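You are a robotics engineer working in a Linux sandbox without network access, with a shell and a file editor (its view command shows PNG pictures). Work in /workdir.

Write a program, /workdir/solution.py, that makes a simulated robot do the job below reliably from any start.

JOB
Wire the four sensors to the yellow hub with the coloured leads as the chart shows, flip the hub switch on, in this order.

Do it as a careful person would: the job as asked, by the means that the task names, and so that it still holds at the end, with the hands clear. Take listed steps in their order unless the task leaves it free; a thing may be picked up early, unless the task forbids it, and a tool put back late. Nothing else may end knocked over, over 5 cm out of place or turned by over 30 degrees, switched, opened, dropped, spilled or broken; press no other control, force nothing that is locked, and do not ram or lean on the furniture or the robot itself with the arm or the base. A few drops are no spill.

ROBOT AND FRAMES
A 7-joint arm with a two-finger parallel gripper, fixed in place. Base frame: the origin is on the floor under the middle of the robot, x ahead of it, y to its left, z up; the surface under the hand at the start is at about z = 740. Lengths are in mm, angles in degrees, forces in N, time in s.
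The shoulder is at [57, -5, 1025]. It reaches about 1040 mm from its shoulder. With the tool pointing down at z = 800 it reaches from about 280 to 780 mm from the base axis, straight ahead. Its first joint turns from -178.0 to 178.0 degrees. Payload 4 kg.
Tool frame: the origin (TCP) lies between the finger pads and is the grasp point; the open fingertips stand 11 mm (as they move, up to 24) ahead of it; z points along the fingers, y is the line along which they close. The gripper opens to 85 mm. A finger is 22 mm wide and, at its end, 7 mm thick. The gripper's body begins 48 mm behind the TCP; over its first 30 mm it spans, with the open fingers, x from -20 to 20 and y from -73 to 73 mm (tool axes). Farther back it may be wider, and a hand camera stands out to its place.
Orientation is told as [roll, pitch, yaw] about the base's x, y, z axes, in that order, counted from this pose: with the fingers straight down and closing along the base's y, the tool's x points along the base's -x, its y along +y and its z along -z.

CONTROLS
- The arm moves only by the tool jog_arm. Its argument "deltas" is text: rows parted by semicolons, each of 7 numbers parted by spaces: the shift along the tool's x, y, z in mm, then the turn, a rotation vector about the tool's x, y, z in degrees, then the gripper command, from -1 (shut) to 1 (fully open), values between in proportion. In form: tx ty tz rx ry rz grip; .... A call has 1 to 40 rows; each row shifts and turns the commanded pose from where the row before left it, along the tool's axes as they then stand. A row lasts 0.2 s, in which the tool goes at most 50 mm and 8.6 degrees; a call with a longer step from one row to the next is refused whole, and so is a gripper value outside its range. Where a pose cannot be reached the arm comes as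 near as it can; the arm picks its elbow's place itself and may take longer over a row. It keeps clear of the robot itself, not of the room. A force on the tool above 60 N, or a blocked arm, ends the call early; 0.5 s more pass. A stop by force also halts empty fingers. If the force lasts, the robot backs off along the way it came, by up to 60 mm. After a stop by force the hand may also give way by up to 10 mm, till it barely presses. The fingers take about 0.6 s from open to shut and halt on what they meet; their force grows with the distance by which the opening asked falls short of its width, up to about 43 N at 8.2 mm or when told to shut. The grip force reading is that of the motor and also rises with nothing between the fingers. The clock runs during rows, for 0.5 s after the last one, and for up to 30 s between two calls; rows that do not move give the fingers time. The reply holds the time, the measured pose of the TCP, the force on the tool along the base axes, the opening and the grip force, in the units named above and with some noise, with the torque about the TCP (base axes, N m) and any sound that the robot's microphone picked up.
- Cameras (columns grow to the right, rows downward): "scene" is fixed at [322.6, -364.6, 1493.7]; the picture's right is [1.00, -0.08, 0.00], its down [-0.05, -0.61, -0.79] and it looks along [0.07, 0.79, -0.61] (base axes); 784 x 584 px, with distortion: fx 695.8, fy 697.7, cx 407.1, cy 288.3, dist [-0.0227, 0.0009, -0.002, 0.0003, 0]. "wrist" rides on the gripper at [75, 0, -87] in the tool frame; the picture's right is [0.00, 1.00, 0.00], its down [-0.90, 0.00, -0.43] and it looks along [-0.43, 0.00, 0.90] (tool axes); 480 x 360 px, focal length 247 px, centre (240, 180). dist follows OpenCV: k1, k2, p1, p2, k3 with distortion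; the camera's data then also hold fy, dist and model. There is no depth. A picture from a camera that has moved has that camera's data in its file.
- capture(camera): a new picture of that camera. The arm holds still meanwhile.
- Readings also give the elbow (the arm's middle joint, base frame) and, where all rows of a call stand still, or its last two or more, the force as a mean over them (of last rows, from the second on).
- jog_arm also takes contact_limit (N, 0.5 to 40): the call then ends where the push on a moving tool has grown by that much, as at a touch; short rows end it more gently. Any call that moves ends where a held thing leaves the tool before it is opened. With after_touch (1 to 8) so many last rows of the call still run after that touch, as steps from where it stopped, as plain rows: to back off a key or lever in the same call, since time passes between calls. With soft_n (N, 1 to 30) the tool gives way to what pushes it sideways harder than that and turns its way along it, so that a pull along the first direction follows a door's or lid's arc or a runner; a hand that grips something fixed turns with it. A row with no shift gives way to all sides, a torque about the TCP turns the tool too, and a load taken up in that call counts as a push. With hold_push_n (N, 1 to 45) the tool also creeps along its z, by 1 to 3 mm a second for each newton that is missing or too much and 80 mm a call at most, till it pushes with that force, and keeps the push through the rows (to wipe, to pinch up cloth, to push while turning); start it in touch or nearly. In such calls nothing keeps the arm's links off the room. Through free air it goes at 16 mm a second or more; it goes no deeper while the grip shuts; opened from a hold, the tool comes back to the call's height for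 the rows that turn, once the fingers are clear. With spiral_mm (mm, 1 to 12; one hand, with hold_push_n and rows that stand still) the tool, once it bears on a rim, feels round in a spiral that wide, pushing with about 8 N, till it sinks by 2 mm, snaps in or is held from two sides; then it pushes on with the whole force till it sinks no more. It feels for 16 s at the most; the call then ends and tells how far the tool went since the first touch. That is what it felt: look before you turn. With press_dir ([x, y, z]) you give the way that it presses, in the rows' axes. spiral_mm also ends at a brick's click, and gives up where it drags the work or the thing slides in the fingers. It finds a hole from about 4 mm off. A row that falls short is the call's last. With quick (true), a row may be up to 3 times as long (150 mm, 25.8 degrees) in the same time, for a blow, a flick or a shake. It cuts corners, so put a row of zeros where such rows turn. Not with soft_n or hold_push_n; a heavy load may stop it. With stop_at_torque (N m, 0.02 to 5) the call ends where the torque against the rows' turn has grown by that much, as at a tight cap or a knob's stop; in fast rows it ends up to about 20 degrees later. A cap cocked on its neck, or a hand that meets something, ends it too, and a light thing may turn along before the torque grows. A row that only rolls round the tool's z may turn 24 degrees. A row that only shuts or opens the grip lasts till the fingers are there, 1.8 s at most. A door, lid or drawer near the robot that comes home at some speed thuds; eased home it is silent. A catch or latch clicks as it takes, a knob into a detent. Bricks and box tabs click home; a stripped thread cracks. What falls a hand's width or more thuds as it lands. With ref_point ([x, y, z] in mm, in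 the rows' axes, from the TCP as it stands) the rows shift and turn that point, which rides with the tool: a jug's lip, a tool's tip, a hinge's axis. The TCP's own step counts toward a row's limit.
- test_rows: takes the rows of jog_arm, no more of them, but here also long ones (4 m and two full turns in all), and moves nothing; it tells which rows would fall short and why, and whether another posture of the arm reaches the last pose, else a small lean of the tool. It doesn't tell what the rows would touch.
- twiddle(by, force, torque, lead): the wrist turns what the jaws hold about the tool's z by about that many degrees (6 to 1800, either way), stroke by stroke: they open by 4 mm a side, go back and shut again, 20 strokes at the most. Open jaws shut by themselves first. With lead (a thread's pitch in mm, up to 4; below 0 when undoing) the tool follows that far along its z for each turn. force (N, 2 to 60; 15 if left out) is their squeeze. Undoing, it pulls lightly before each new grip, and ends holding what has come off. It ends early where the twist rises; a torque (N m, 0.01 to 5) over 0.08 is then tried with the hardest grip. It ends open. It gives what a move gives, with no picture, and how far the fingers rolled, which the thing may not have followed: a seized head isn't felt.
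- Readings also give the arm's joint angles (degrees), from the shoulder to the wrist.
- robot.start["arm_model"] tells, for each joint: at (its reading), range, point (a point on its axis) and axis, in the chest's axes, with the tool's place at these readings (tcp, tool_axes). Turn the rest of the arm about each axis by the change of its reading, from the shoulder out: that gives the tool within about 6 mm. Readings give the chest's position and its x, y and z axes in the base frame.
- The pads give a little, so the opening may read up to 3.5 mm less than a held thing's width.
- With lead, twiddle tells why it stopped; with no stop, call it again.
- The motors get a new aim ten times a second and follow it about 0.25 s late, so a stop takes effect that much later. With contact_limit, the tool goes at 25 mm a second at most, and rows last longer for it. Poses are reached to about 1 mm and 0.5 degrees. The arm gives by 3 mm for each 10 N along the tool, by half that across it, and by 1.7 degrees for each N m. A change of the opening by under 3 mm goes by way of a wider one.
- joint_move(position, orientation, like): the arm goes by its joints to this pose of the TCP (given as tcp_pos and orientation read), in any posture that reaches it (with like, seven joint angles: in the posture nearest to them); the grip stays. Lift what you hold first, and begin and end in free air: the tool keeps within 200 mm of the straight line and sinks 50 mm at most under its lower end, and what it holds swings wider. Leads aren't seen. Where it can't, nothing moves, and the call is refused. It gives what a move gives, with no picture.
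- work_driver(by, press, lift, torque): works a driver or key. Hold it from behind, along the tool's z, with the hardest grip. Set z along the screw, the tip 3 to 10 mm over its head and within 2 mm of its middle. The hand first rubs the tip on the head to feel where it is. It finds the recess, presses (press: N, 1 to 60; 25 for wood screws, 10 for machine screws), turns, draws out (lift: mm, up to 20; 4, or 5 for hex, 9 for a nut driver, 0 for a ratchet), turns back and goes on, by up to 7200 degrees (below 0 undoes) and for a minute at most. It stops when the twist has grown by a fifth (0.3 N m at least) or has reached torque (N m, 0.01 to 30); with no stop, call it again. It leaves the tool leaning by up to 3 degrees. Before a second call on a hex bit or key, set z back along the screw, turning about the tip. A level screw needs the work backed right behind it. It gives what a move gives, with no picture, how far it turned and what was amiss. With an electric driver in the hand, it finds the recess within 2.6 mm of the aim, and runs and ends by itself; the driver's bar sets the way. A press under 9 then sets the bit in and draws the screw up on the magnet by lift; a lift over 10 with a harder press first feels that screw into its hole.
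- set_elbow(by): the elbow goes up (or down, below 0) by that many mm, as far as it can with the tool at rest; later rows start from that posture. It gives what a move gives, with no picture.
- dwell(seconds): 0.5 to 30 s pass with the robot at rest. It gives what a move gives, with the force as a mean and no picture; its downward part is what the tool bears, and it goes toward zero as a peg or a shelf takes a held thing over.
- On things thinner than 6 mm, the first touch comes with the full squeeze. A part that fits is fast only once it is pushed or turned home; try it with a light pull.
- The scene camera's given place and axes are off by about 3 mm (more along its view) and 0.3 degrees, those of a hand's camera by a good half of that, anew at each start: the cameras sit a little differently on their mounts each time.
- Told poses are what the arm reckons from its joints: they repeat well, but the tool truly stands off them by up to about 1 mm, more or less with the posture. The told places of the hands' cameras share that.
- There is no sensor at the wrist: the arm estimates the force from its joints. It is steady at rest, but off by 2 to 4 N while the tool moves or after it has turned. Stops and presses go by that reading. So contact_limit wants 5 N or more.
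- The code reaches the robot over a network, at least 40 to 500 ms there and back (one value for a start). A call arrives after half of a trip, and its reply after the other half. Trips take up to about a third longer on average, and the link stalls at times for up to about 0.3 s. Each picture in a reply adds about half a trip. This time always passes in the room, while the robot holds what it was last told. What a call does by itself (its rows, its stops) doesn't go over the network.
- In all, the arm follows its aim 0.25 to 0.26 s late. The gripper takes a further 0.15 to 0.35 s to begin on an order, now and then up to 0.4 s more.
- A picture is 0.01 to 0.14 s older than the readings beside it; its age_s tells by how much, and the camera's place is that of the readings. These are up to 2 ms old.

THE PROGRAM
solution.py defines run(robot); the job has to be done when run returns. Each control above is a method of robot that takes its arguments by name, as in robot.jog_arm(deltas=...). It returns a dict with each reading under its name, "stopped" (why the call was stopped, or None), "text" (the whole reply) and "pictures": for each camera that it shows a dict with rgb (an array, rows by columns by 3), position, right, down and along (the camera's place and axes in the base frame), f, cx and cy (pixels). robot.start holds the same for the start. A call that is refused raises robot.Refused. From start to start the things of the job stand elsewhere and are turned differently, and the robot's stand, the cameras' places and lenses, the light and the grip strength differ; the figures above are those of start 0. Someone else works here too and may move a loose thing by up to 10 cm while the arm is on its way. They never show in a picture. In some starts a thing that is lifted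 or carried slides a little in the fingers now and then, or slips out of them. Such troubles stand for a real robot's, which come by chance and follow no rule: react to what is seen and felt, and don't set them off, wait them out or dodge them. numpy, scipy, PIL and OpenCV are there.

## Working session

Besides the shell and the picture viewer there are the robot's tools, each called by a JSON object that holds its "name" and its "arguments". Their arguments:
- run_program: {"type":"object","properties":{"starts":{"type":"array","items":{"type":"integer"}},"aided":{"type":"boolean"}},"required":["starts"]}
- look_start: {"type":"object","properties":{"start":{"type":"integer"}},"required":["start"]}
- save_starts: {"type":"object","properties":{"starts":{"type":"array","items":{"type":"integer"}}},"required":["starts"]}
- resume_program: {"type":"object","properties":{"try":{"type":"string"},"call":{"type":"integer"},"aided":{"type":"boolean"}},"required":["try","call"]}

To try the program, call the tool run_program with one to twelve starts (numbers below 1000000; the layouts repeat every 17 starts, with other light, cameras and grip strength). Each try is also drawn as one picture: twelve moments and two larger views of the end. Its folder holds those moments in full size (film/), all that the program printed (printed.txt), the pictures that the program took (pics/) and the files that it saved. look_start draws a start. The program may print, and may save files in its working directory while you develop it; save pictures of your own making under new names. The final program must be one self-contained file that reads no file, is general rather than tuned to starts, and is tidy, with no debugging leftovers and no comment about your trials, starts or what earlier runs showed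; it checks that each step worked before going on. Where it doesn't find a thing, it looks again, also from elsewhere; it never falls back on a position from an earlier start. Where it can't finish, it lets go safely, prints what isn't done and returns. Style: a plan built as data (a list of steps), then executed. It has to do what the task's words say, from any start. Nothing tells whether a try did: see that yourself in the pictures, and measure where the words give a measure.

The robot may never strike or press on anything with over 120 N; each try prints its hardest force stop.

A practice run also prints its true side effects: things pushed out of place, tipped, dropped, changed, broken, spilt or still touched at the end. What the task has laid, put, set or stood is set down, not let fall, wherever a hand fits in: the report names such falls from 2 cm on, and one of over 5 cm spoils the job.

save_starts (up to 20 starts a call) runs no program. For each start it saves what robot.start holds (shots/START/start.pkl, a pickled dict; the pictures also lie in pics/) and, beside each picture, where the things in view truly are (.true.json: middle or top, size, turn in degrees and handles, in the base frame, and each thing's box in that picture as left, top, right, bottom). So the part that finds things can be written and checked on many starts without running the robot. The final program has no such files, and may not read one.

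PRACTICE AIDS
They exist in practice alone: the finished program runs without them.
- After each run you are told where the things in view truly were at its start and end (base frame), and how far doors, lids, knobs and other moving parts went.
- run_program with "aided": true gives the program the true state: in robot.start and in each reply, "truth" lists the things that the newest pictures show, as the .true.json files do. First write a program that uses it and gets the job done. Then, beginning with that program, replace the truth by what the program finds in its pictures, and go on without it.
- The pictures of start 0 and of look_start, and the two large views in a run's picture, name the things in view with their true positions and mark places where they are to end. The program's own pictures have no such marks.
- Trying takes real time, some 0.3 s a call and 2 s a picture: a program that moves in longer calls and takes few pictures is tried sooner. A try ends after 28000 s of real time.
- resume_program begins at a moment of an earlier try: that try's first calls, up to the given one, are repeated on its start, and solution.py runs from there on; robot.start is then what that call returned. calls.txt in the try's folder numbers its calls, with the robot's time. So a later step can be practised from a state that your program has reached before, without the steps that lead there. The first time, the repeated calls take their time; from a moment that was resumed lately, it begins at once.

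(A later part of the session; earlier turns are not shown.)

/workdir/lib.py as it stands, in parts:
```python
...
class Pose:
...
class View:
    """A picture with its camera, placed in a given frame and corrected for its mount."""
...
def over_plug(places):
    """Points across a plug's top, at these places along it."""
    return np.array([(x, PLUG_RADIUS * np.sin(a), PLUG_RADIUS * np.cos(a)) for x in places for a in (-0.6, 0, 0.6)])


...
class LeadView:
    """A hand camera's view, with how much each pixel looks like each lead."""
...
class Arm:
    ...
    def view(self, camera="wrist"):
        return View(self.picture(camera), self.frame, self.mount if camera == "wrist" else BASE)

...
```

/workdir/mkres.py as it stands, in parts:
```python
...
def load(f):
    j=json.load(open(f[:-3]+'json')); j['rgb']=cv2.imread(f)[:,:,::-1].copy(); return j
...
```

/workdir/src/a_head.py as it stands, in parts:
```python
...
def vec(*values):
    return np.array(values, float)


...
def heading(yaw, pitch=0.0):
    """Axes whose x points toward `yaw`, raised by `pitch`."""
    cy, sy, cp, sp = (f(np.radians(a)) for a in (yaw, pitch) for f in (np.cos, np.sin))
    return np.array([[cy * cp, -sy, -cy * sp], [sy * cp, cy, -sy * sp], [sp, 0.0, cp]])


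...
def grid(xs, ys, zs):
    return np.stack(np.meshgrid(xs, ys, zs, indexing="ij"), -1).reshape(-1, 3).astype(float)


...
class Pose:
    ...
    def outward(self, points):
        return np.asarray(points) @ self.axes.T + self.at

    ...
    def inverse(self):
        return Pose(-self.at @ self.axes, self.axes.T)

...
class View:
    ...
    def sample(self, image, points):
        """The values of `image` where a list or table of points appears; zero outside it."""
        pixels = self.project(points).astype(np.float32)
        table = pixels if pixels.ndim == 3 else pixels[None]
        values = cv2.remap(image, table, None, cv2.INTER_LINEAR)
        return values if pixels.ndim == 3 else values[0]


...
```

{"name": "run_program", "arguments": {"starts": [680007,2075,2037,2062,2000,2033,2051,2090,2020,2026,2072,2013], "aided": true}}

```text
start 680007: the program ran to its end; ended at 869 s after 577 calls; force stops 0; side effects: none; picture: runs/036_start680007/film.png
truly, at the start (base frame, mm): yellow lead middle [232.0, 426.0, 743.0]; yellow plug middle [292.0, 543.0, 747.0], turned -39.0 degrees; yellow plug middle [334.0, 509.0, 747.0], turned -39.0 degrees; black lead middle [392.0, 243.0, 744.0]; black plug middle [476.0, 336.0, 747.0], turned -50.0 degrees; black plug middle [514.0, 300.0, 747.0], turned -54.0 degrees; orange lead middle [370.0, 104.0, 743.0]; orange plug middle [473.0, 181.0, 747.0], turned -61.0 degrees; orange plug middle [498.0, 137.0, 747.0], turned -67.0 degrees; blue lead middle [273.0, 233.0, 743.0]; blue plug middle [316.0, 356.0, 747.0], turned -31.0 degrees; blue plug middle [362.0, 328.0, 747.0], turned -32.0 degrees; hub switch middle [489.0, 419.0, 831.0], turned to 0.0 degrees (shut 0.0, open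 90.0)
truly, at the end (base frame, mm): yellow lead middle [285.0, 394.0, 762.0]; yellow plug middle [293.0, 554.0, 785.0], turned -45.0 degrees; yellow plug middle [445.0, 402.0, 785.0], turned -45.0 degrees; black lead middle [419.0, 264.0, 762.0]; black plug middle [416.0, 430.0, 785.0], turned -44.0 degrees; black plug middle [586.0, 260.0, 785.0], turned -45.0 degrees; orange lead middle [493.0, 178.0, 760.0]; orange plug middle [529.0, 317.0, 785.0], turned -45.0 degrees; orange plug middle [625.0, 222.0, 785.0], turned -45.0 degrees; blue lead middle [333.0, 350.0, 761.0]; blue plug middle [331.0, 515.0, 785.0], turned -45.0 degrees; blue plug middle [501.0, 346.0, 785.0], turned -46.0 degrees; hub switch middle [489.0, 419.0, 831.0], turned to 90.0 degrees (shut 0.0, open 90.0); wiring chart middle [604.0, 607.0, 873.0], turned -46.0 degrees
truly, parts that move: hub switch turns from 0 (shut) to 90 (open) degrees: 0 at the start, 0 to 90 on the way, 90 at the end
The chart shows yellow: LOW to 3, blue: MID to 5, black: HIGH to 2, orange: TOP to 6
seat plug 7 of 8: no plug went home
seat plug 7 of 8: no plug went home
Done: the sensors are wired as the chart shows and the hub is switched on.

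start 2075: the program ran to its end; ended at 576 s after 332 calls; force stops 0; side effects: none; picture: runs/036_start2075/film.png
truly, at the start (base frame, mm): yellow lead middle [131.0, 556.0, 743.0]; yellow plug middle [238.0, 632.0, 747.0], turned -66.0 degrees; yellow plug middle [260.0, 582.0, 747.0], turned -66.0 degrees; black lead middle [302.0, 220.0, 743.0]; black plug middle [353.0, 324.0, 747.0], turned -45.0 degrees; black plug middle [424.0, 302.0, 747.0], turned -50.0 degrees; orange lead middle [493.0, 93.0, 743.0]; orange plug middle [510.0, 222.0, 747.0], turned -19.0 degrees; orange plug middle [561.0, 205.0, 747.0], turned -19.0 degrees; blue lead middle [266.0, 351.0, 743.0]; blue plug middle [328.0, 460.0, 747.0], turned -38.0 degrees; blue plug middle [372.0, 434.0, 747.0], turned -44.0 degrees; hub switch middle [454.0, 454.0, 831.0], turned to 0.0 degrees (shut 0.0, open 90.0)
truly, at the end (base frame, mm): yellow lead middle [250.0, 428.0, 762.0]; yellow plug middle [257.0, 589.0, 785.0], turned -45.0 degrees; yellow plug middle [409.0, 438.0, 785.0], turned -45.0 degrees; black lead middle [388.0, 296.0, 760.0]; black plug middle [381.0, 466.0, 785.0], turned -45.0 degrees; black plug middle [551.0, 296.0, 785.0], turned -45.0 degrees; orange lead middle [451.0, 219.0, 762.0]; orange plug middle [494.0, 353.0, 785.0], turned -45.0 degrees; orange plug middle [590.0, 257.0, 785.0], turned -45.0 degrees; blue lead middle [300.0, 383.0, 761.0]; blue plug middle [296.0, 551.0, 785.0], turned -45.0 degrees; blue plug middle [466.0, 381.0, 785.0], turned -45.0 degrees; hub switch middle [454.0, 454.0, 831.0], turned to 89.9 degrees (shut 0.0, open 90.0); wiring chart middle [578.0, 622.0, 873.0], turned -48.0 degrees
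truly, parts that move: hub switch turns from 0 (shut) to 90 (open) degrees: 0 at the start, 0 to 90 on the way, 89.9 at the end
The chart shows yellow: LOW to 3, blue: MID to 5, black: HIGH to 2, orange: TOP to 6
Done: the sensors are wired as the chart shows and the hub is switched on.

start 2037: the program ran to its end; ended at 578 s after 336 calls; force stops 0; side effects: none; picture: runs/036_start2037/film.png
truly, at the start (base frame, mm): yellow lead middle [158.0, 466.0, 743.0]; yellow plug middle [261.0, 546.0, 747.0], turned -64.0 degrees; yellow plug middle [285.0, 497.0, 747.0], turned -64.0 degrees; black lead middle [313.0, 282.0, 743.0]; black plug middle [408.0, 372.0, 747.0], turned -58.0 degrees; black plug middle [436.0, 326.0, 747.0], turned -58.0 degrees; orange lead middle [397.0, 151.0, 743.0]; orange plug middle [450.0, 271.0, 747.0], turned -36.0 degrees; orange plug middle [494.0, 239.0, 747.0], turned -36.0 degrees; blue lead middle [356.0, 344.0, 748.0]; blue plug middle [371.0, 473.0, 747.0], turned -17.0 degrees; blue plug middle [422.0, 457.0, 747.0], turned -17.0 degrees; hub switch middle [489.0, 489.0, 831.0], turned to 0.0 degrees (shut 0.0, open 90.0)
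truly, at the end (base frame, mm): yellow lead middle [283.0, 466.0, 762.0]; yellow plug middle [293.0, 625.0, 785.0], turned -44.0 degrees; yellow plug middle [444.0, 473.0, 785.0], turned -45.0 degrees; black lead middle [427.0, 329.0, 762.0]; black plug middle [416.0, 501.0, 785.0], turned -44.0 degrees; black plug middle [586.0, 331.0, 785.0], turned -45.0 degrees; orange lead middle [492.0, 250.0, 761.0]; orange plug middle [529.0, 388.0, 785.0], turned -45.0 degrees; orange plug middle [625.0, 293.0, 785.0], turned -45.0 degrees; blue lead middle [335.0, 420.0, 764.0]; blue plug middle [332.0, 586.0, 785.0], turned -45.0 degrees; blue plug middle [501.0, 416.0, 785.0], turned -45.0 degrees; hub switch middle [489.0, 489.0, 831.0], turned to 90.0 degrees (shut 0.0, open 90.0); wiring chart middle [656.0, 618.0, 873.0], turned -48.0 degrees
truly, parts that move: hub switch turns from 0 (shut) to 90 (open) degrees: 0 at the start, 0 to 90 on the way, 90 at the end
The chart shows yellow: LOW to 3, blue: MID to 5, black: HIGH to 2, orange: TOP to 6
Done: the sensors are wired as the chart shows and the hub is switched on.

start 2062: the program ran to its end; ended at 487 s after 274 calls; force stops 0; side effects: none; picture: runs/036_start2062/film.png
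truly, at the start (base frame, mm): yellow lead middle [301.0, 48.0, 744.0]; yellow plug middle [400.0, 134.0, 747.0], turned -61.0 degrees; yellow plug middle [426.0, 86.0, 747.0], turned -62.0 degrees; black lead middle [342.0, -169.0, 743.0]; black plug middle [467.0, -132.0, 747.0], turned -86.0 degrees; black plug middle [471.0, -186.0, 747.0], turned -86.0 degrees; orange lead middle [415.0, -298.0, 743.0]; orange plug middle [541.0, -262.0, 747.0], turned -86.0 degrees; orange plug middle [545.0, -316.0, 747.0], turned -86.0 degrees; blue lead middle [391.0, 21.0, 743.0]; blue plug middle [519.0, 45.0, 747.0], turned -91.0 degrees; blue plug middle [518.0, -9.0, 747.0], turned -91.0 degrees; hub switch middle [592.0, -50.0, 831.0], turned to 0.0 degrees (shut 0.0, open 90.0); valve middle [400.0, 470.0, 752.0], turned 90.0 degrees
truly, at the end (base frame, mm): yellow lead middle [430.0, 80.0, 762.0]; yellow plug middle [548.0, 185.0, 785.0], turned -90.0 degrees; yellow plug middle [549.0, -30.0, 785.0], turned -90.0 degrees; black lead middle [433.0, -110.0, 763.0]; black plug middle [549.0, 10.0, 785.0], turned -90.0 degrees; black plug middle [549.0, -230.0, 785.0], turned -90.0 degrees; orange lead middle [424.0, -214.0, 762.0]; orange plug middle [549.0, -150.0, 785.0], turned -90.0 degrees; orange plug middle [549.0, -285.0, 785.0], turned -90.0 degrees; blue lead middle [434.0, 8.0, 761.0]; blue plug middle [549.0, 130.0, 785.0], turned -90.0 degrees; blue plug middle [549.0, -110.0, 785.0], turned -90.0 degrees; hub switch middle [592.0, -50.0, 831.0], turned to 90.0 degrees (shut 0.0, open 90.0); wiring chart middle [800.0, -108.0, 873.0], turned -93.0 degrees
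truly, parts that move: hub switch turns from 0 (shut) to 90 (open) degrees: 0 at the start, 0 to 90 on the way, 90 at the end
The chart shows yellow: LOW to 3, blue: MID to 5, black: HIGH to 2, orange: TOP to 6
Done: the sensors are wired as the chart shows and the hub is switched on.

start 2000: the program ran to its end; ended at 527 s after 315 calls; force stops 0; side effects: none; picture: runs/036_start2000/film.png
truly, at the start (base frame, mm): yellow lead middle [243.0, 539.0, 743.0]; yellow plug middle [332.0, 636.0, 747.0], turned -54.0 degrees; yellow plug middle [363.0, 592.0, 747.0], turned -54.0 degrees; black lead middle [432.0, 269.0, 743.0]; black plug middle [491.0, 386.0, 747.0], turned -39.0 degrees; black plug middle [533.0, 352.0, 747.0], turned -39.0 degrees; orange lead middle [622.0, 207.0, 743.0]; orange plug middle [643.0, 336.0, 747.0], turned -21.0 degrees; orange plug middle [694.0, 317.0, 747.0], turned -21.0 degrees; blue lead middle [350.0, 374.0, 743.0]; blue plug middle [409.0, 491.0, 747.0], turned -39.0 degrees; blue plug middle [451.0, 457.0, 747.0], turned -39.0 degrees; hub switch middle [525.0, 525.0, 831.0], turned to 0.0 degrees (shut 0.0, open 90.0)
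truly, at the end (base frame, mm): yellow lead middle [319.0, 501.0, 762.0]; yellow plug middle [328.0, 660.0, 785.0], turned -45.0 degrees; yellow plug middle [480.0, 508.0, 785.0], turned -45.0 degrees; black lead middle [462.0, 366.0, 760.0]; black plug middle [451.0, 536.0, 786.0], turned -44.0 degrees; black plug middle [621.0, 367.0, 785.0], turned -45.0 degrees; orange lead middle [522.0, 290.0, 761.0]; orange plug middle [565.0, 423.0, 785.0], turned -45.0 degrees; orange plug middle [660.0, 328.0, 785.0], turned -45.0 degrees; blue lead middle [372.0, 453.0, 760.0]; blue plug middle [367.0, 621.0, 785.0], turned -45.0 degrees; blue plug middle [536.0, 452.0, 785.0], turned -46.0 degrees; hub switch middle [525.0, 525.0, 831.0], turned to 90.0 degrees (shut 0.0, open 90.0); wiring chart middle [673.0, 656.0, 873.0], turned -45.0 degrees
truly, parts that move: hub switch turns from 0 (shut) to 90 (open) degrees: 0 at the start, 0 to 90 on the way, 90 at the end
The chart shows yellow: LOW to 3, blue: MID to 5, black: HIGH to 2, orange: TOP to 6
Done: the sensors are wired as the chart shows and the hub is switched on.

start 2033: the program ran to its end; ended at 550 s after 276 calls; force stops 0; side effects: none; picture: runs/036_start2033/film.png
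truly, at the start (base frame, mm): yellow lead middle [350.0, 170.0, 744.0]; yellow plug middle [481.0, 208.0, 747.0], turned -82.0 degrees; yellow plug middle [472.0, 161.0, 747.0], turned -85.0 degrees; black lead middle [363.0, -109.0, 743.0]; black plug middle [482.0, -55.0, 747.0], turned -77.0 degrees; black plug middle [494.0, -107.0, 747.0], turned -77.0 degrees; orange lead middle [371.0, -224.0, 743.0]; orange plug middle [498.0, -193.0, 747.0], turned -88.0 degrees; orange plug middle [500.0, -247.0, 747.0], turned -88.0 degrees; blue lead middle [391.0, 79.0, 743.0]; blue plug middle [517.0, 42.0, 747.0], turned -117.0 degrees; blue plug middle [491.0, -6.0, 747.0], turned -119.0 degrees; hub switch middle [592.0, 0.0, 831.0], turned to 0.0 degrees (shut 0.0, open 90.0)
truly, at the end (base frame, mm): yellow lead middle [431.0, 120.0, 762.0]; yellow plug middle [549.0, 235.0, 785.0], turned -90.0 degrees; yellow plug middle [549.0, 20.0, 785.0], turned -90.0 degrees; black lead middle [433.0, -56.0, 760.0]; black plug middle [549.0, 60.0, 785.0], turned -90.0 degrees; black plug middle [549.0, -179.0, 785.0], turned -92.0 degrees; orange lead middle [424.0, -164.0, 762.0]; orange plug middle [549.0, -100.0, 785.0], turned -90.0 degrees; orange plug middle [549.0, -235.0, 785.0], turned -90.0 degrees; blue lead middle [433.0, 63.0, 763.0]; blue plug middle [549.0, 180.0, 785.0], turned -90.0 degrees; blue plug middle [549.0, -60.0, 785.0], turned -91.0 degrees; hub switch middle [592.0, 0.0, 831.0], turned to 90.0 degrees (shut 0.0, open 90.0); wiring chart middle [792.0, 16.0, 873.0], turned -87.0 degrees
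truly, parts that move: hub switch turns from 0 (shut) to 90 (open) degrees: 0 at the start, 0 to 90 on the way, 90 at the end
The chart shows yellow: LOW to 3, blue: MID to 5, black: HIGH to 2, orange: TOP to 6
Done: the sensors are wired as the chart shows and the hub is switched on.

start 2051: the program ran to its end; ended at 521 s after 339 calls; force stops 0; side effects: none; picture: runs/036_start2051/film.png
truly, at the start (base frame, mm): yellow lead middle [243.0, 539.0, 743.0]; yellow plug middle [332.0, 636.0, 747.0], turned -54.0 degrees; yellow plug middle [363.0, 592.0, 747.0], turned -54.0 degrees; black lead middle [432.0, 269.0, 743.0]; black plug middle [491.0, 386.0, 747.0], turned -39.0 degrees; black plug middle [533.0, 352.0, 747.0], turned -39.0 degrees; orange lead middle [622.0, 207.0, 743.0]; orange plug middle [643.0, 336.0, 747.0], turned -21.0 degrees; orange plug middle [694.0, 317.0, 747.0], turned -21.0 degrees; blue lead middle [350.0, 374.0, 743.0]; blue plug middle [409.0, 491.0, 747.0], turned -39.0 degrees; blue plug middle [451.0, 457.0, 747.0], turned -39.0 degrees; hub switch middle [525.0, 525.0, 831.0], turned to 0.0 degrees (shut 0.0, open 90.0)
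truly, at the end (base frame, mm): yellow lead middle [319.0, 502.0, 761.0]; yellow plug middle [328.0, 660.0, 785.0], turned -45.0 degrees; yellow plug middle [480.0, 508.0, 785.0], turned -45.0 degrees; black lead middle [453.0, 372.0, 763.0]; black plug middle [452.0, 536.0, 785.0], turned -45.0 degrees; black plug middle [621.0, 367.0, 785.0], turned -45.0 degrees; orange lead middle [522.0, 289.0, 762.0]; orange plug middle [565.0, 423.0, 785.0], turned -45.0 degrees; orange plug middle [660.0, 328.0, 785.0], turned -45.0 degrees; blue lead middle [371.0, 454.0, 762.0]; blue plug middle [367.0, 621.0, 785.0], turned -45.0 degrees; blue plug middle [536.0, 452.0, 785.0], turned -45.0 degrees; hub switch middle [525.0, 525.0, 831.0], turned to 90.0 degrees (shut 0.0, open 90.0); wiring chart middle [673.0, 656.0, 873.0], turned -45.0 degrees
truly, parts that move: hub switch turns from 0 (shut) to 90 (open) degrees: 0 at the start, 0 to 90 on the way, 90 at the end
The chart shows yellow: LOW to 3, blue: MID to 5, black: HIGH to 2, orange: TOP to 6
Done: the sensors are wired as the chart shows and the hub is switched on.

start 2090: the program ran to its end; ended at 655 s after 395 calls; force stops 0; side effects: none; picture: runs/036_start2090/film.png
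truly, at the start (base frame, mm): yellow lead middle [196.0, 366.0, 744.0]; yellow plug middle [227.0, 493.0, 747.0], turned -25.0 degrees; yellow plug middle [276.0, 470.0, 747.0], turned -26.0 degrees; black lead middle [356.0, 322.0, 743.0]; black plug middle [469.0, 387.0, 747.0], turned -72.0 degrees; black plug middle [486.0, 336.0, 747.0], turned -72.0 degrees; orange lead middle [504.0, 180.0, 743.0]; orange plug middle [565.0, 296.0, 747.0], turned -40.0 degrees; orange plug middle [607.0, 261.0, 747.0], turned -40.0 degrees; blue lead middle [251.0, 391.0, 743.0]; blue plug middle [351.0, 476.0, 747.0], turned -62.0 degrees; blue plug middle [376.0, 428.0, 747.0], turned -62.0 degrees; hub switch middle [489.0, 489.0, 831.0], turned to 0.0 degrees (shut 0.0, open 90.0)
truly, at the end (base frame, mm): yellow lead middle [282.0, 468.0, 761.0]; yellow plug middle [292.0, 625.0, 785.0], turned -45.0 degrees; yellow plug middle [444.0, 473.0, 785.0], turned -45.0 degrees; black lead middle [426.0, 331.0, 759.0]; black plug middle [416.0, 501.0, 784.0], turned -45.0 degrees; black plug middle [586.0, 331.0, 785.0], turned -46.0 degrees; orange lead middle [485.0, 257.0, 761.0]; orange plug middle [529.0, 388.0, 785.0], turned -45.0 degrees; orange plug middle [625.0, 293.0, 785.0], turned -45.0 degrees; blue lead middle [333.0, 422.0, 763.0]; blue plug middle [331.0, 586.0, 786.0], turned -46.0 degrees; blue plug middle [501.0, 416.0, 785.0], turned -45.0 degrees; hub switch middle [489.0, 489.0, 831.0], turned to 90.0 degrees (shut 0.0, open 90.0); wiring chart middle [659.0, 617.0, 873.0], turned -47.0 degrees
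truly, parts that move: hub switch turns from 0 (shut) to 90 (open) degrees: 0 at the start, 0 to 90 on the way, 90 at the end
The chart shows yellow: LOW to 3, blue: MID to 5, black: HIGH to 2, orange: TOP to 6
seat plug 8 of 8: the fingers closed to 0.0 mm, not on the blue plug alone
seat plug 8 of 8: the blue plug is no longer seen under the hand
The blue plug did not snap into MID; it is laid down for a new grip.
Done: the sensors are wired as the chart shows and the hub is switched on.

start 2020: the program ran to its end; ended at 611 s after 343 calls; force stops 0; side effects: none; picture: runs/036_start2020/film.png
truly, at the start (base frame, mm): yellow lead middle [158.0, 466.0, 743.0]; yellow plug middle [261.0, 546.0, 747.0], turned -64.0 degrees; yellow plug middle [285.0, 497.0, 747.0], turned -64.0 degrees; black lead middle [313.0, 282.0, 743.0]; black plug middle [408.0, 372.0, 747.0], turned -58.0 degrees; black plug middle [436.0, 326.0, 747.0], turned -58.0 degrees; orange lead middle [397.0, 151.0, 743.0]; orange plug middle [450.0, 271.0, 747.0], turned -36.0 degrees; orange plug middle [494.0, 239.0, 747.0], turned -36.0 degrees; blue lead middle [356.0, 344.0, 748.0]; blue plug middle [371.0, 473.0, 747.0], turned -17.0 degrees; blue plug middle [422.0, 457.0, 747.0], turned -17.0 degrees; hub switch middle [489.0, 489.0, 831.0], turned to 0.0 degrees (shut 0.0, open 90.0)
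truly, at the end (base frame, mm): yellow lead middle [284.0, 467.0, 760.0]; yellow plug middle [293.0, 625.0, 785.0], turned -45.0 degrees; yellow plug middle [444.0, 473.0, 785.0], turned -45.0 degrees; black lead middle [421.0, 333.0, 761.0]; black plug middle [416.0, 501.0, 785.0], turned -45.0 degrees; black plug middle [586.0, 331.0, 785.0], turned -45.0 degrees; orange lead middle [491.0, 251.0, 760.0]; orange plug middle [529.0, 388.0, 785.0], turned -45.0 degrees; orange plug middle [625.0, 293.0, 785.0], turned -45.0 degrees; blue lead middle [347.0, 412.0, 768.0]; blue plug middle [331.0, 586.0, 786.0], turned -44.0 degrees; blue plug middle [501.0, 416.0, 785.0], turned -44.0 degrees; hub switch middle [489.0, 489.0, 831.0], turned to 90.0 degrees (shut 0.0, open 90.0); wiring chart middle [656.0, 618.0, 873.0], turned -48.0 degrees
truly, parts that move: hub switch turns from 0 (shut) to 90 (open) degrees: 0 at the start, 0 to 90 on the way, 90 at the end
The chart shows yellow: LOW to 3, blue: MID to 5, black: HIGH to 2, orange: TOP to 6
Done: the sensors are wired as the chart shows and the hub is switched on.

start 2026: the program ran to its end; ended at 491 s after 284 calls; force stops 0; side effects: none; picture: runs/036_start2026/film.png
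truly, at the start (base frame, mm): yellow lead middle [130.0, 324.0, 743.0]; yellow plug middle [227.0, 412.0, 747.0], turned -59.0 degrees; yellow plug middle [253.0, 366.0, 747.0], turned -63.0 degrees; black lead middle [319.0, 295.0, 743.0]; black plug middle [438.0, 345.0, 747.0], turned -80.0 degrees; black plug middle [452.0, 291.0, 747.0], turned -80.0 degrees; orange lead middle [451.0, 71.0, 743.0]; orange plug middle [526.0, 178.0, 747.0], turned -47.0 degrees; orange plug middle [563.0, 139.0, 747.0], turned -47.0 degrees; blue lead middle [244.0, 351.0, 744.0]; blue plug middle [339.0, 475.0, 747.0], turned -46.0 degrees; blue plug middle [339.0, 392.0, 747.0], turned -41.0 degrees; hub switch middle [489.0, 419.0, 831.0], turned to 0.0 degrees (shut 0.0, open 90.0)
truly, at the end (base frame, mm): yellow lead middle [284.0, 395.0, 763.0]; yellow plug middle [293.0, 554.0, 785.0], turned -45.0 degrees; yellow plug middle [444.0, 402.0, 786.0], turned -45.0 degrees; black lead middle [419.0, 265.0, 761.0]; black plug middle [416.0, 430.0, 785.0], turned -45.0 degrees; black plug middle [586.0, 261.0, 785.0], turned -45.0 degrees; orange lead middle [486.0, 184.0, 762.0]; orange plug middle [529.0, 317.0, 785.0], turned -45.0 degrees; orange plug middle [625.0, 222.0, 785.0], turned -45.0 degrees; blue lead middle [336.0, 347.0, 762.0]; blue plug middle [331.0, 515.0, 785.0], turned -45.0 degrees; blue plug middle [501.0, 346.0, 785.0], turned -45.0 degrees; hub switch middle [489.0, 419.0, 831.0], turned to 90.0 degrees (shut 0.0, open 90.0); wiring chart middle [604.0, 591.0, 873.0], turned -47.0 degrees
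truly, parts that move: hub switch turns from 0 (shut) to 90 (open) degrees: 0 at the start, 0 to 90 on the way, 90 at the end
The chart shows yellow: LOW to 3, blue: MID to 5, black: HIGH to 2, orange: TOP to 6
Done: the sensors are wired as the chart shows and the hub is switched on.

start 2072: the program ran to its end; ended at 577 s after 296 calls; force stops 0; side effects: none; picture: runs/036_start2072/film.png
truly, at the start (base frame, mm): yellow lead middle [215.0, 366.0, 744.0]; yellow plug middle [304.0, 464.0, 747.0], turned -54.0 degrees; yellow plug middle [331.0, 422.0, 747.0], turned -49.0 degrees; black lead middle [381.0, 247.0, 743.0]; black plug middle [490.0, 318.0, 747.0], turned -69.0 degrees; black plug middle [510.0, 267.0, 747.0], turned -69.0 degrees; orange lead middle [549.0, 162.0, 743.0]; orange plug middle [649.0, 247.0, 747.0], turned -62.0 degrees; orange plug middle [674.0, 199.0, 747.0], turned -62.0 degrees; blue lead middle [274.0, 410.0, 743.0]; blue plug middle [397.0, 452.0, 747.0], turned -82.0 degrees; blue plug middle [405.0, 398.0, 747.0], turned -82.0 degrees; hub switch middle [560.0, 419.0, 831.0], turned to 0.0 degrees (shut 0.0, open 90.0)
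truly, at the end (base frame, mm): yellow lead middle [354.0, 395.0, 761.0]; yellow plug middle [363.0, 554.0, 785.0], turned -45.0 degrees; yellow plug middle [515.0, 402.0, 785.0], turned -45.0 degrees; black lead middle [489.0, 265.0, 762.0]; black plug middle [487.0, 430.0, 785.0], turned -45.0 degrees; black plug middle [657.0, 261.0, 785.0], turned -45.0 degrees; orange lead middle [558.0, 184.0, 761.0]; orange plug middle [600.0, 317.0, 785.0], turned -45.0 degrees; orange plug middle [695.0, 222.0, 785.0], turned -45.0 degrees; blue lead middle [405.0, 349.0, 761.0]; blue plug middle [402.0, 515.0, 785.0], turned -45.0 degrees; blue plug middle [572.0, 346.0, 785.0], turned -46.0 degrees; hub switch middle [560.0, 419.0, 831.0], turned to 90.0 degrees (shut 0.0, open 90.0); wiring chart middle [744.0, 528.0, 873.0], turned -50.0 degrees
truly, parts that move: hub switch turns from 0 (shut) to 90 (open) degrees: 0 at the start, 0 to 90 on the way, 90 at the end
The chart shows yellow: LOW to 3, blue: MID to 5, black: HIGH to 2, orange: TOP to 6
Done: the sensors are wired as the chart shows and the hub is switched on.

start 2013: the program ran to its end; ended at 595 s after 355 calls; force stops 0; side effects: none; picture: runs/036_start2013/film.png
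truly, at the start (base frame, mm): yellow lead middle [232.0, 426.0, 743.0]; yellow plug middle [292.0, 543.0, 747.0], turned -39.0 degrees; yellow plug middle [334.0, 509.0, 747.0], turned -39.0 degrees; black lead middle [392.0, 243.0, 744.0]; black plug middle [476.0, 336.0, 747.0], turned -50.0 degrees; black plug middle [514.0, 300.0, 747.0], turned -54.0 degrees; orange lead middle [370.0, 104.0, 743.0]; orange plug middle [473.0, 181.0, 747.0], turned -61.0 degrees; orange plug middle [498.0, 137.0, 747.0], turned -67.0 degrees; blue lead middle [273.0, 233.0, 743.0]; blue plug middle [316.0, 356.0, 747.0], turned -31.0 degrees; blue plug middle [362.0, 328.0, 747.0], turned -32.0 degrees; hub switch middle [489.0, 419.0, 831.0], turned to 0.0 degrees (shut 0.0, open 90.0)
truly, at the end (base frame, mm): yellow lead middle [285.0, 393.0, 762.0]; yellow plug middle [293.0, 554.0, 785.0], turned -45.0 degrees; yellow plug middle [445.0, 402.0, 785.0], turned -45.0 degrees; black lead middle [417.0, 267.0, 762.0]; black plug middle [416.0, 430.0, 785.0], turned -45.0 degrees; black plug middle [586.0, 261.0, 785.0], turned -45.0 degrees; orange lead middle [490.0, 180.0, 762.0]; orange plug middle [529.0, 317.0, 785.0], turned -45.0 degrees; orange plug middle [625.0, 222.0, 785.0], turned -45.0 degrees; blue lead middle [336.0, 348.0, 760.0]; blue plug middle [332.0, 515.0, 785.0], turned -45.0 degrees; blue plug middle [501.0, 346.0, 785.0], turned -45.0 degrees; hub switch middle [489.0, 419.0, 831.0], turned to 90.0 degrees (shut 0.0, open 90.0); wiring chart middle [604.0, 607.0, 873.0], turned -46.0 degrees
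truly, parts that move: hub switch turns from 0 (shut) to 90 (open) degrees: 0 at the start, 0 to 90 on the way, 90 at the end
The chart shows yellow: LOW to 3, blue: MID to 5, black: HIGH to 2, orange: TOP to 6
Done: the sensors are wired as the chart shows and the hub is switched on.
```

```bash
cd /workdir && cp -r src src_v7 && cat sm.sh lg.sh rv.py; grep -v '^    jog\|view#\|fly\|shift' runs/036_start680007/log.txt | sed -n '28,140p' | cut -c1-250
```

```text
python3 sm.py "$@" | sed -E ':a; s/\| #[0-9]+ [a-z]+>[A-Z0-9]+( \||$)/|/; ta' | sed -E 's/\| *$//'
sed -E 's/ q\[[^]]*\]//; s/ Mz[^ ]*//; s/\[.contact_limit.\]/CL/; s/  +/ /g; s/stopped in row.*/STOP/' | cut -c1-175
import sys,pickle,cv2,numpy as np
# rv.py run out scale cols n...   (montage of recorded views; 'mid' = middle view of each scan)
run,out,sc,cols=sys.argv[1],sys.argv[2],float(sys.argv[3]),int(sys.argv[4])
R=pickle.load(open(run+'/rec.pkl','rb'))
V={r['n']:r for r in R if r['kind']=='view'}
ns=sys.argv[5:]
if ns==['over']: ns=[s['ns'][1] for s in R if s['kind']=='scan' and V[s['ns'][1]]['hand'][0][2]>200]
elif ns==['close']: ns=[s['ns'][1] for s in R if s['kind']=='scan' and V[s['ns'][1]]['hand'][0][2]<200]
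elif ns==['hand']: ns=[n for n,v in V.items() if v['width']<20]
ims=[]
for n in map(int,ns):
    im=cv2.imdecode(V[n]['pic']['rgb'],1)[:,:,::-1].copy()
    im=cv2.resize(im,(int(480*sc),int(360*sc)),interpolation=cv2.INTER_CUBIC)
    cv2.putText(im,str(n),(5,15),0,.5,(0,255,0),1); ims.append(im)
while len(ims)%cols:ims.append(ims[0]*0)
cv2.imwrite(out,np.vstack([np.hstack(ims[i:i+cols]) for i in range(0,len(ims),cols)]))
  take yel[-51.5 227.4   7. ] y6 p0 q0.93 open 28 back -4 side 0 cost 0.0 [-55.5 227.   25.5] lean -0 T[-51.2 227.8   7. ] y6 t90 T[-45.5 174.1   7. ] y6 t90
  insert LOW held [-2.9  0.  18.8]
  inserted True [-0.1  0.2 -1.3]
scan#153 yel[-45.6 173.6   7. ] y6 p0 q0.75 | blu[-147.3  111.4    7. ] y31 p0 q0.74 | bla[-65.5 -99.8   7. ] y-22 p0 q0.77 | ora[-192.7 -204.7    7. ] y-22 p0 q0.77 | ora[-179.2 -155.9    7. ] y-15 p0 q0.76
HANDLE#158 yel[-45.6 173.6   7. ] y6 p0 q0.75 -> 3
scan#161 yel[-45.5 173.5   7. ] y6 p0 q0.92 | blu[-147.4  110.9    7. ] y29 p0 q0.91
  take yel[-45.5 173.5   7. ] y6 p0 q0.92 open 28 back -8 side 0 cost 0.6 [-53.4 172.6  25.5] lean -0 T[-42.7 234.9  45. ] y0 t90 T[-45.5 174.1   7. ] y6 t90
  insert 3 held [-6.3  0.  18. ]
  inserted True [-0.7  0.1 -1.4]
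scan#183 blu[-147.5  111.4    7. ] y30 p0 q0.65 | bla[-65.5 -99.7   7. ] y-22 p0 q0.73 | ora[-193.  -204.6    7. ] y-23 p0 q0.79 | ora[-179.6 -155.6    7. ] y-15 p0 q0.70
HANDLE#188 blu[-147.5  111.4    7. ] y30 p0 q0.65 -> MID
scan#190 blu[-146.7  111.3    7. ] y29 p0 q0.94 | bla[ -64.5 -101.6    7. ] y-23 p0 q0.73
  take blu[-146.7  111.3    7. ] y29 p0 q0.94 open 28 back -4 side 0 cost 0.1 [-150.2  109.4   25.5] lean -0 T[-147.3  111.8    7. ] y29 t90 T[-42.5 -59.3  45. ] y0 t90
  insert MID held [-3.3  0.  18.4]
  inserted True [-0.5  0.1 -1.5]
scan#212 bla[-66.6 -99.9   7. ] y-28 p0 q0.73 | ora[-193.1 -204.5    7. ] y-22 p0 q0.75 | ora[-177.9 -147.6    7. ] y-1 p0 q0.42
HANDLE#216 ora[-177.9 -147.6    7. ] y-1 p0 q0.42 -> None
scan#218 bla[ -66.3 -100.     7. ] y-26 p0 q0.79 | ora[-192.3 -205.5    7. ] y-22 p0 q0.90 | ora[-178.7 -156.5    7. ] y-15 p0 q0.89
  take ora[-178.7 -156.5    7. ] y-15 p0 q0.89 open 28 back 19 side 0 cost 3.2 [-160.4 -161.3   25.5] lean -0 T[-178.9 -156.2    7. ] y-16 t90 T[-192.3 -205.     7. ] y-22 t90
  park at [-150. -110.    7.] -15
scan#235 bla[-67.1 -99.8   7. ] y-29 p0 q0.75 | ora[-193.  -203.9    7. ] y-20 p0 q0.74
HANDLE#240 bla[-67.1 -99.8   7. ] y-29 p0 q0.75 -> HIGH
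scan#243 bla[ -66.5 -100.3    7. ] y-28 p0 q0.84 | ora[-150.6 -110.4    7. ] y-15 p0 q0.84
  take bla[ -66.5 -100.3    7. ] y-28 p0 q0.84 open 28 back -44 side -9 cost 4.6 [-111.6  -76.    27. ] lean 20 T[-43.3  60.2  45. ] y0 t90 T[ -66.5 -100.3    7. ] y-27 t90
  park at [-100. -150.    7.] -22
scan#259 bla[-100.1 -151.7    7. ] y-33 p0 q0.74 | ora[-193.6 -204.4    7. ] y-23 p0 q0.75
HANDLE#263 bla[-100.1 -151.7    7. ] y-33 p0 q0.74 -> HIGH
scan#266 bla[ -99.5 -151.8    7. ] y-34 p0 q0.85 | ora[-192.9 -205.1    7. ] y-23 p0 q0.85 | ora[-148.1  -98.8    7. ] y-6 p0 q0.65
  take bla[ -99.5 -151.8    7. ] y-34 p0 q0.85 open 28 back -4 side 27 cost 0.4 [-102.8 -149.6   25.5] lean -0 T[-43.3  60.2  45. ] y0 t90 T[-100.4 -151.2    8. ] y-32 t87
  insert HIGH held [-5.2 -0.  18.6]
  inserted True [ 1.   0.2 -0.9]
scan#287 ora[-192.7 -203.7    7. ] y-20 p0 q0.75
HANDLE#291 ora[-192.7 -203.7    7. ] y-20 p0 q0.75 -> TOP
scan#294 ora[-192.4 -205.6    7. ] y-22 p0 q0.89 | ora[-147.9 -101.8    7. ] y-10 p0 q0.70
  take ora[-192.4 -205.6    7. ] y-22 p0 q0.89 open 28 back 19 side 0 cost 3.2 [-174.8 -212.8   25.5] lean -0 T[-147.1  -98.9    7. ] y-7 t90 T[-192.3 -205.     7. ] y-22 t90
  park at [-130. -210.    7.] -21
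scan#312 ora[-131.5 -208.9    7. ] y-19 p0 q0.68 | ora[-149.1  -99.1    7. ] y-4 p0 q0.54
HANDLE#316 ora[-149.1  -99.1    7. ] y-4 p0 q0.54 -> 6
scan#318 ora[-147.2  -99.3    7. ] y-4 p0 q0.90 | ora[-130.7 -209.5    7. ] y-20 p0 q0.88
  take ora[-147.2  -99.3    7. ] y-4 p0 q0.90 open 28 back 19 side 0 cost 3.2 [-128.2 -100.8   25.5] lean -0 T[-147.1  -98.9    7. ] y-6 t90 T[-130.1 -209.2    7. ] y-20 t90
  park at [-100. -140.    7.] -4
scan#335 ora[-101.6 -139.5    7. ] y-5 p0 q0.71 | ora[-131.7 -209.5    7. ] y-17 p0 q0.69
HANDLE#339 ora[-131.7 -209.5    7. ] y-17 p0 q0.69 -> TOP
scan#341 ora[-130.5 -210.     7. ] y-17 p0 q0.89 | ora[-101.7 -141.7    7. ] y-8 p0 q0.59
  take ora[-130.5 -210.     7. ] y-17 p0 q0.89 open 28 back 19 side 0 cost 3.3 [-112.3 -215.7   25.5] lean -0 T[ -99.7 -139.2    7. ] y-6 t90 T[-130.8 -209.9    7. ] y-17 t90
  park at [-150. -240.    7.] -17
scan#359 ora[-101.2 -139.7    7. ] y-5 p0 q0.71 | ora[-151.3 -239.1    7. ] y-17 p0 q0.68
HANDLE#363 ora[-151.3 -239.1    7. ] y-17 p0 q0.68 -> TOP
scan#365 ora[-151.2 -240.     8.1] y-19 p-4 q0.89 | ora[-100.4 -140.6    7. ] y-5 p0 q0.65
  take ora[-151.2 -240.     8.1] y-19 p-4 q0.89 open 28 back 19 side 0 cost 3.2 [-131.9 -246.5   26.2] lean -4 T[-100.4 -139.9    7. ] y-6 t90 T[-150.6 -239.7    7. ] y-17 t90
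  park at [-130. -210.    7.] -19
scan#385 ora[-101.5 -139.4    7. ] y-5 p0 q0.71 | ora[-130.5 -209.1    7. ] y-16 p0 q0.65
HANDLE#389 ora[-130.5 -209.1    7. ] y-16 p0 q0.65 -> TOP
scan#392 ora[-129.5 -210.8    7. ] y-18 p0 q0.89 | ora[-101.2 -143.2    7. ] y-12 p0 q0.62
  take ora[-129.5 -210.8    7. ] y-18 p0 q0.89 open 21 back 19 side 0 cost 3.7 [-111.5 -216.7   25.5] lean -0 T[ -99.7 -139.2    7. ] y-6 t90 T[-129.4 -209.9    7. ] y-17 t90
  park at [-150. -240.    7.] -18
scan#411 ora[-100.8 -139.4    7. ] y-5 p0 q0.73 | ora[-150.8 -239.7    7. ] y-20 p0 q0.70
HANDLE#415 ora[-150.8 -239.7    7. ] y-20 p0 q0.70 -> TOP
scan#417 ora[-149.6 -240.5    7. ] y-17 p0 q0.87 | ora[-101.  -142.6    7. ] y-10 p0 q0.70
  take ora[-149.6 -240.5    7. ] y-17 p0 q0.87 open 28 back 19 side 0 cost 3.2 [-131.4 -246.    25.5] lean -0 T[ -99.7 -139.2    7. ] y-6 t90 T[-149.8 -240.4    7. ] y-18 t90
  park at [-130. -210.    7.] -17
scan#435 ora[-101.5 -139.6    7. ] y-4 p0 q0.69 | ora[-131.1 -209.     7. ] y-17 p0 q0.67
HANDLE#439 ora[-131.1 -209.     7. ] y-17 p0 q0.67 -> TOP
scan#441 ora[-129.9 -210.3    7. ] y-18 p0 q0.89 | ora[-101.3 -142.1    7. ] y-9 p0 q0.64
  take ora[-129.9 -210.3    7. ] y-18 p0 q0.89 open 21 back 19 side 0 cost 3.5 [-111.8 -216.    25.5] lean -0 T[-100.4 -139.9    7. ] y-6 t90 T[-130.1 -209.2    7. ] y-18 t90
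  park at [-130. -240.    7.] -18
scan#457 ora[-130.8 -239.2    7. ] y-19 p0 q0.75 | ora[-101.3 -139.7    7. ] y-5 p0 q0.73
HANDLE#462 ora[-130.8 -239.2    7. ] y-19 p0 q0.75 -> TOP
scan#464 ora[-130.1 -240.4    7. ] y-20 p0 q0.88 | ora[-100.7 -141.4    7. ] y-7 p0 q0.63
  take ora[-130.1 -240.4    7. ] y-20 p0 q0.88 open 28 back 19 side 0 cost 3.2 [-112.2 -246.9   25.5] lean -0 T[-100.4 -139.9    7. ] y-6 t90 T[-130.  -240.4    7. ] y-20 t90
  park at [-115. -210.    7.] -20
scan#482 ora[-101.5 -139.2    7. ] y-4 p0 q0.70 | ora[-116.  -209.2    7. ] y-20 p0 q0.65
HANDLE#486 ora[-116.  -209.2    7. ] y-20 p0 q0.65 -> TOP
scan#488 ora[-115.  -210.2    7. ] y-18 p0 q0.83 | ora[-100.7 -139.5    7. ] y-4 p0 q0.72
  take ora[-115.  -210.2    7. ] y-18 p0 q0.83 open 28 back -4 side -33 cost 6.6 [-118.8 -208.9   28.8] lean -0 T[-100.4 -139.9    7. ] y-6 t90 T[-115.2 -209.9    7. ] y-20 t90
  insert TOP held [-3.7  0.  21.9]
  inserted True [ 0.4  0.2 -1.1]
scan#509 ora[ -99.5 -139.4    7. ] y6 p0 q0.71
HANDLE#514 ora[ -99.5 -139.4    7. ] y6 p0 q0.71 -> 6
scan#516 ora[ -98.4 -139.6    7. ] y6 p0 q0.86
  take ora[ -98.4 -139.6    7. ] y6 p0 q0.86 open 28 back -44 side 24 cost 4.7 [-142.1 -144.8   24.8] lean -0 T[ -98.3 -139.2    7. ] y5 t90 T[ -42.4 -234.6   45. ] y0 t90
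  park at [-100. -100.    7.] 6
scan#532 ora[-99.2 -99.1   7. ] y9 p0 q0.73
HANDLE#537 ora[-99.2 -99.1   7. ] y9 p0 q0.73 -> 6
scan#539 ora[-98.2 -98.4   7. ] y11 p0 q0.88
  take ora[-98.2 -98.4   7. ] y11 p0 q0.88 open 28 back -9 side -30 cost 2.9 [-107.  -100.1   28.8] lean -0 T[-98.3 -98.2   7. ] y9 t90 T[ -42.4 -234.6   45. ] y0 t90
  insert 6 held [-8.4  0.  22. ]
  inserted True [-0.3  0.  -1.5]
LOOK
```

```bash
cd /workdir && cat > lk.py <<'E'
import sys,pickle
from lib import *
def views(run):
    R=pickle.load(open(run+'/rec.pkl','rb'))
    return {r['n']:r for r in R if r['kind']=='view'},[r for r in R if r['kind']=='scan']
def lv(r):
    return LeadView(View({**r['pic'],'rgb':cv2.imdecode(r['pic']['rgb'],1)},Pose(*r['frame']),Pose(*r['mount'])),Pose(*r['hand']),r['width'])
def paint(v):
    col={'yellow':(255,255,0),'orange':(255,0,0),'blue':(0,80,255),'black':(0,255,0)}
    im=np.clip(sum(v.likeness[c][...,None]*np.array(col[c]) for c in col)*v.clear[...,None]+40*(1-v.clear[...,None]),0,255).astype(np.uint8)
    return np.hstack([v.view.rgb,im])[:,:,::-1]
if __name__=='__main__':
    V,S=views(sys.argv[1])
    cv2.imwrite('v/a.png',cv2.resize(np.vstack([paint(lv(V[int(n)]))[:260] for n in sys.argv[2:]]),None,fx=1.8,fy=1.8,interpolation=cv2.INTER_CUBIC))
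E
python3 lk.py runs/036_start680007 367 361
```

```text
(no output)
```

View /workdir/v/a.png

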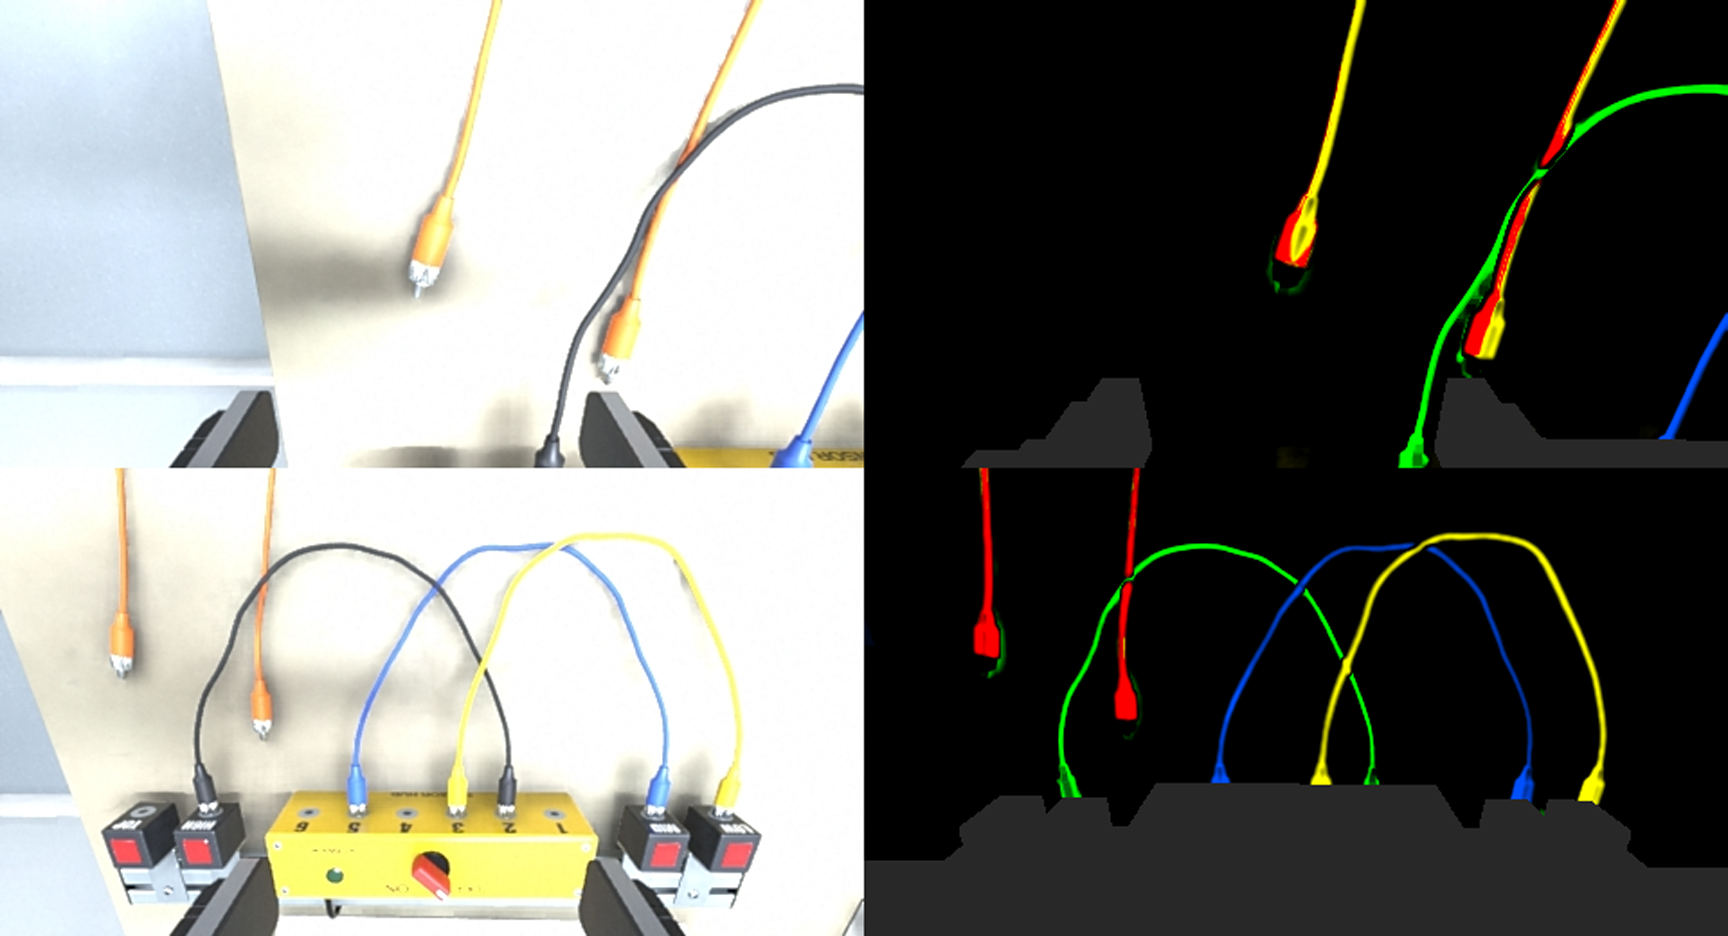

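```bash
cd /workdir && cat > t22.py <<'E'
from lk import *
import matplotlib; 
E
python3 -c "import matplotlib" 2>&1; cat > t22.py <<'E'
from lk import *
ims=[]
for st in (680007,2075,2037,2013,2000,2033):
    V,S=views(f'runs/036_start{st}'); im=np.full((300,520,3),255,np.uint8)
    for k in range(0,13): cv2.line(im,(0,299-k*25),(519,299-k*25),(220,220,220) if k%5 else (120,120,120))
    for k in range(0,260,50): cv2.line(im,(2*k,0),(2*k,299),(220,220,220))
    for n,r in V.items():
        if r['width']<50: continue
        v=lv(r); fr=Pose(*r['frame'])
        rgb=cv2.GaussianBlur(v.view.rgb.astype(np.float32),(0,0),0.7)
        bench=grid(np.arange(-260,-30,8),np.arange(-290,330,8),[0]); table=np.median(v.view.sample(rgb,bench)[v.view.sample(v.clear,bench)>.99],axis=0)
        for t in r['truth']:
            if t['name'] in('yellow plug','orange plug'):
                p=fr.inverse()@Pose(vec(*t['centre']),heading(t['yaw']+90))
                pts=p.outward(over_plug((-12,-8,-4,0,3))); ok=v.view.sample(v.clear,pts)>.99
                for c in v.view.sample(rgb,pts)[ok]:
                    R,G,B=c/table
                    if (R-B)/(R+G+B)>0.1:
                        cv2.circle(im,(int(2*c[1]),int(299-250*(G-B)/(R-B))),1,((0,180,0) if c[0]<240 else (255,0,0)) if t['name'][0]=='y' else ((0,0,255) if c[0]<240 else (255,0,255)),-1)
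    ims.append(im)
cv2.imwrite('v/a.png',np.vstack([np.hstack(ims[:3]),np.hstack(ims[3:])]))
E
python3 t22.py
```

```text
Traceback (most recent call last):
  File "<string>", line 1, in <module>
    import matplotlib
ModuleNotFoundError: No module named 'matplotlib'
```

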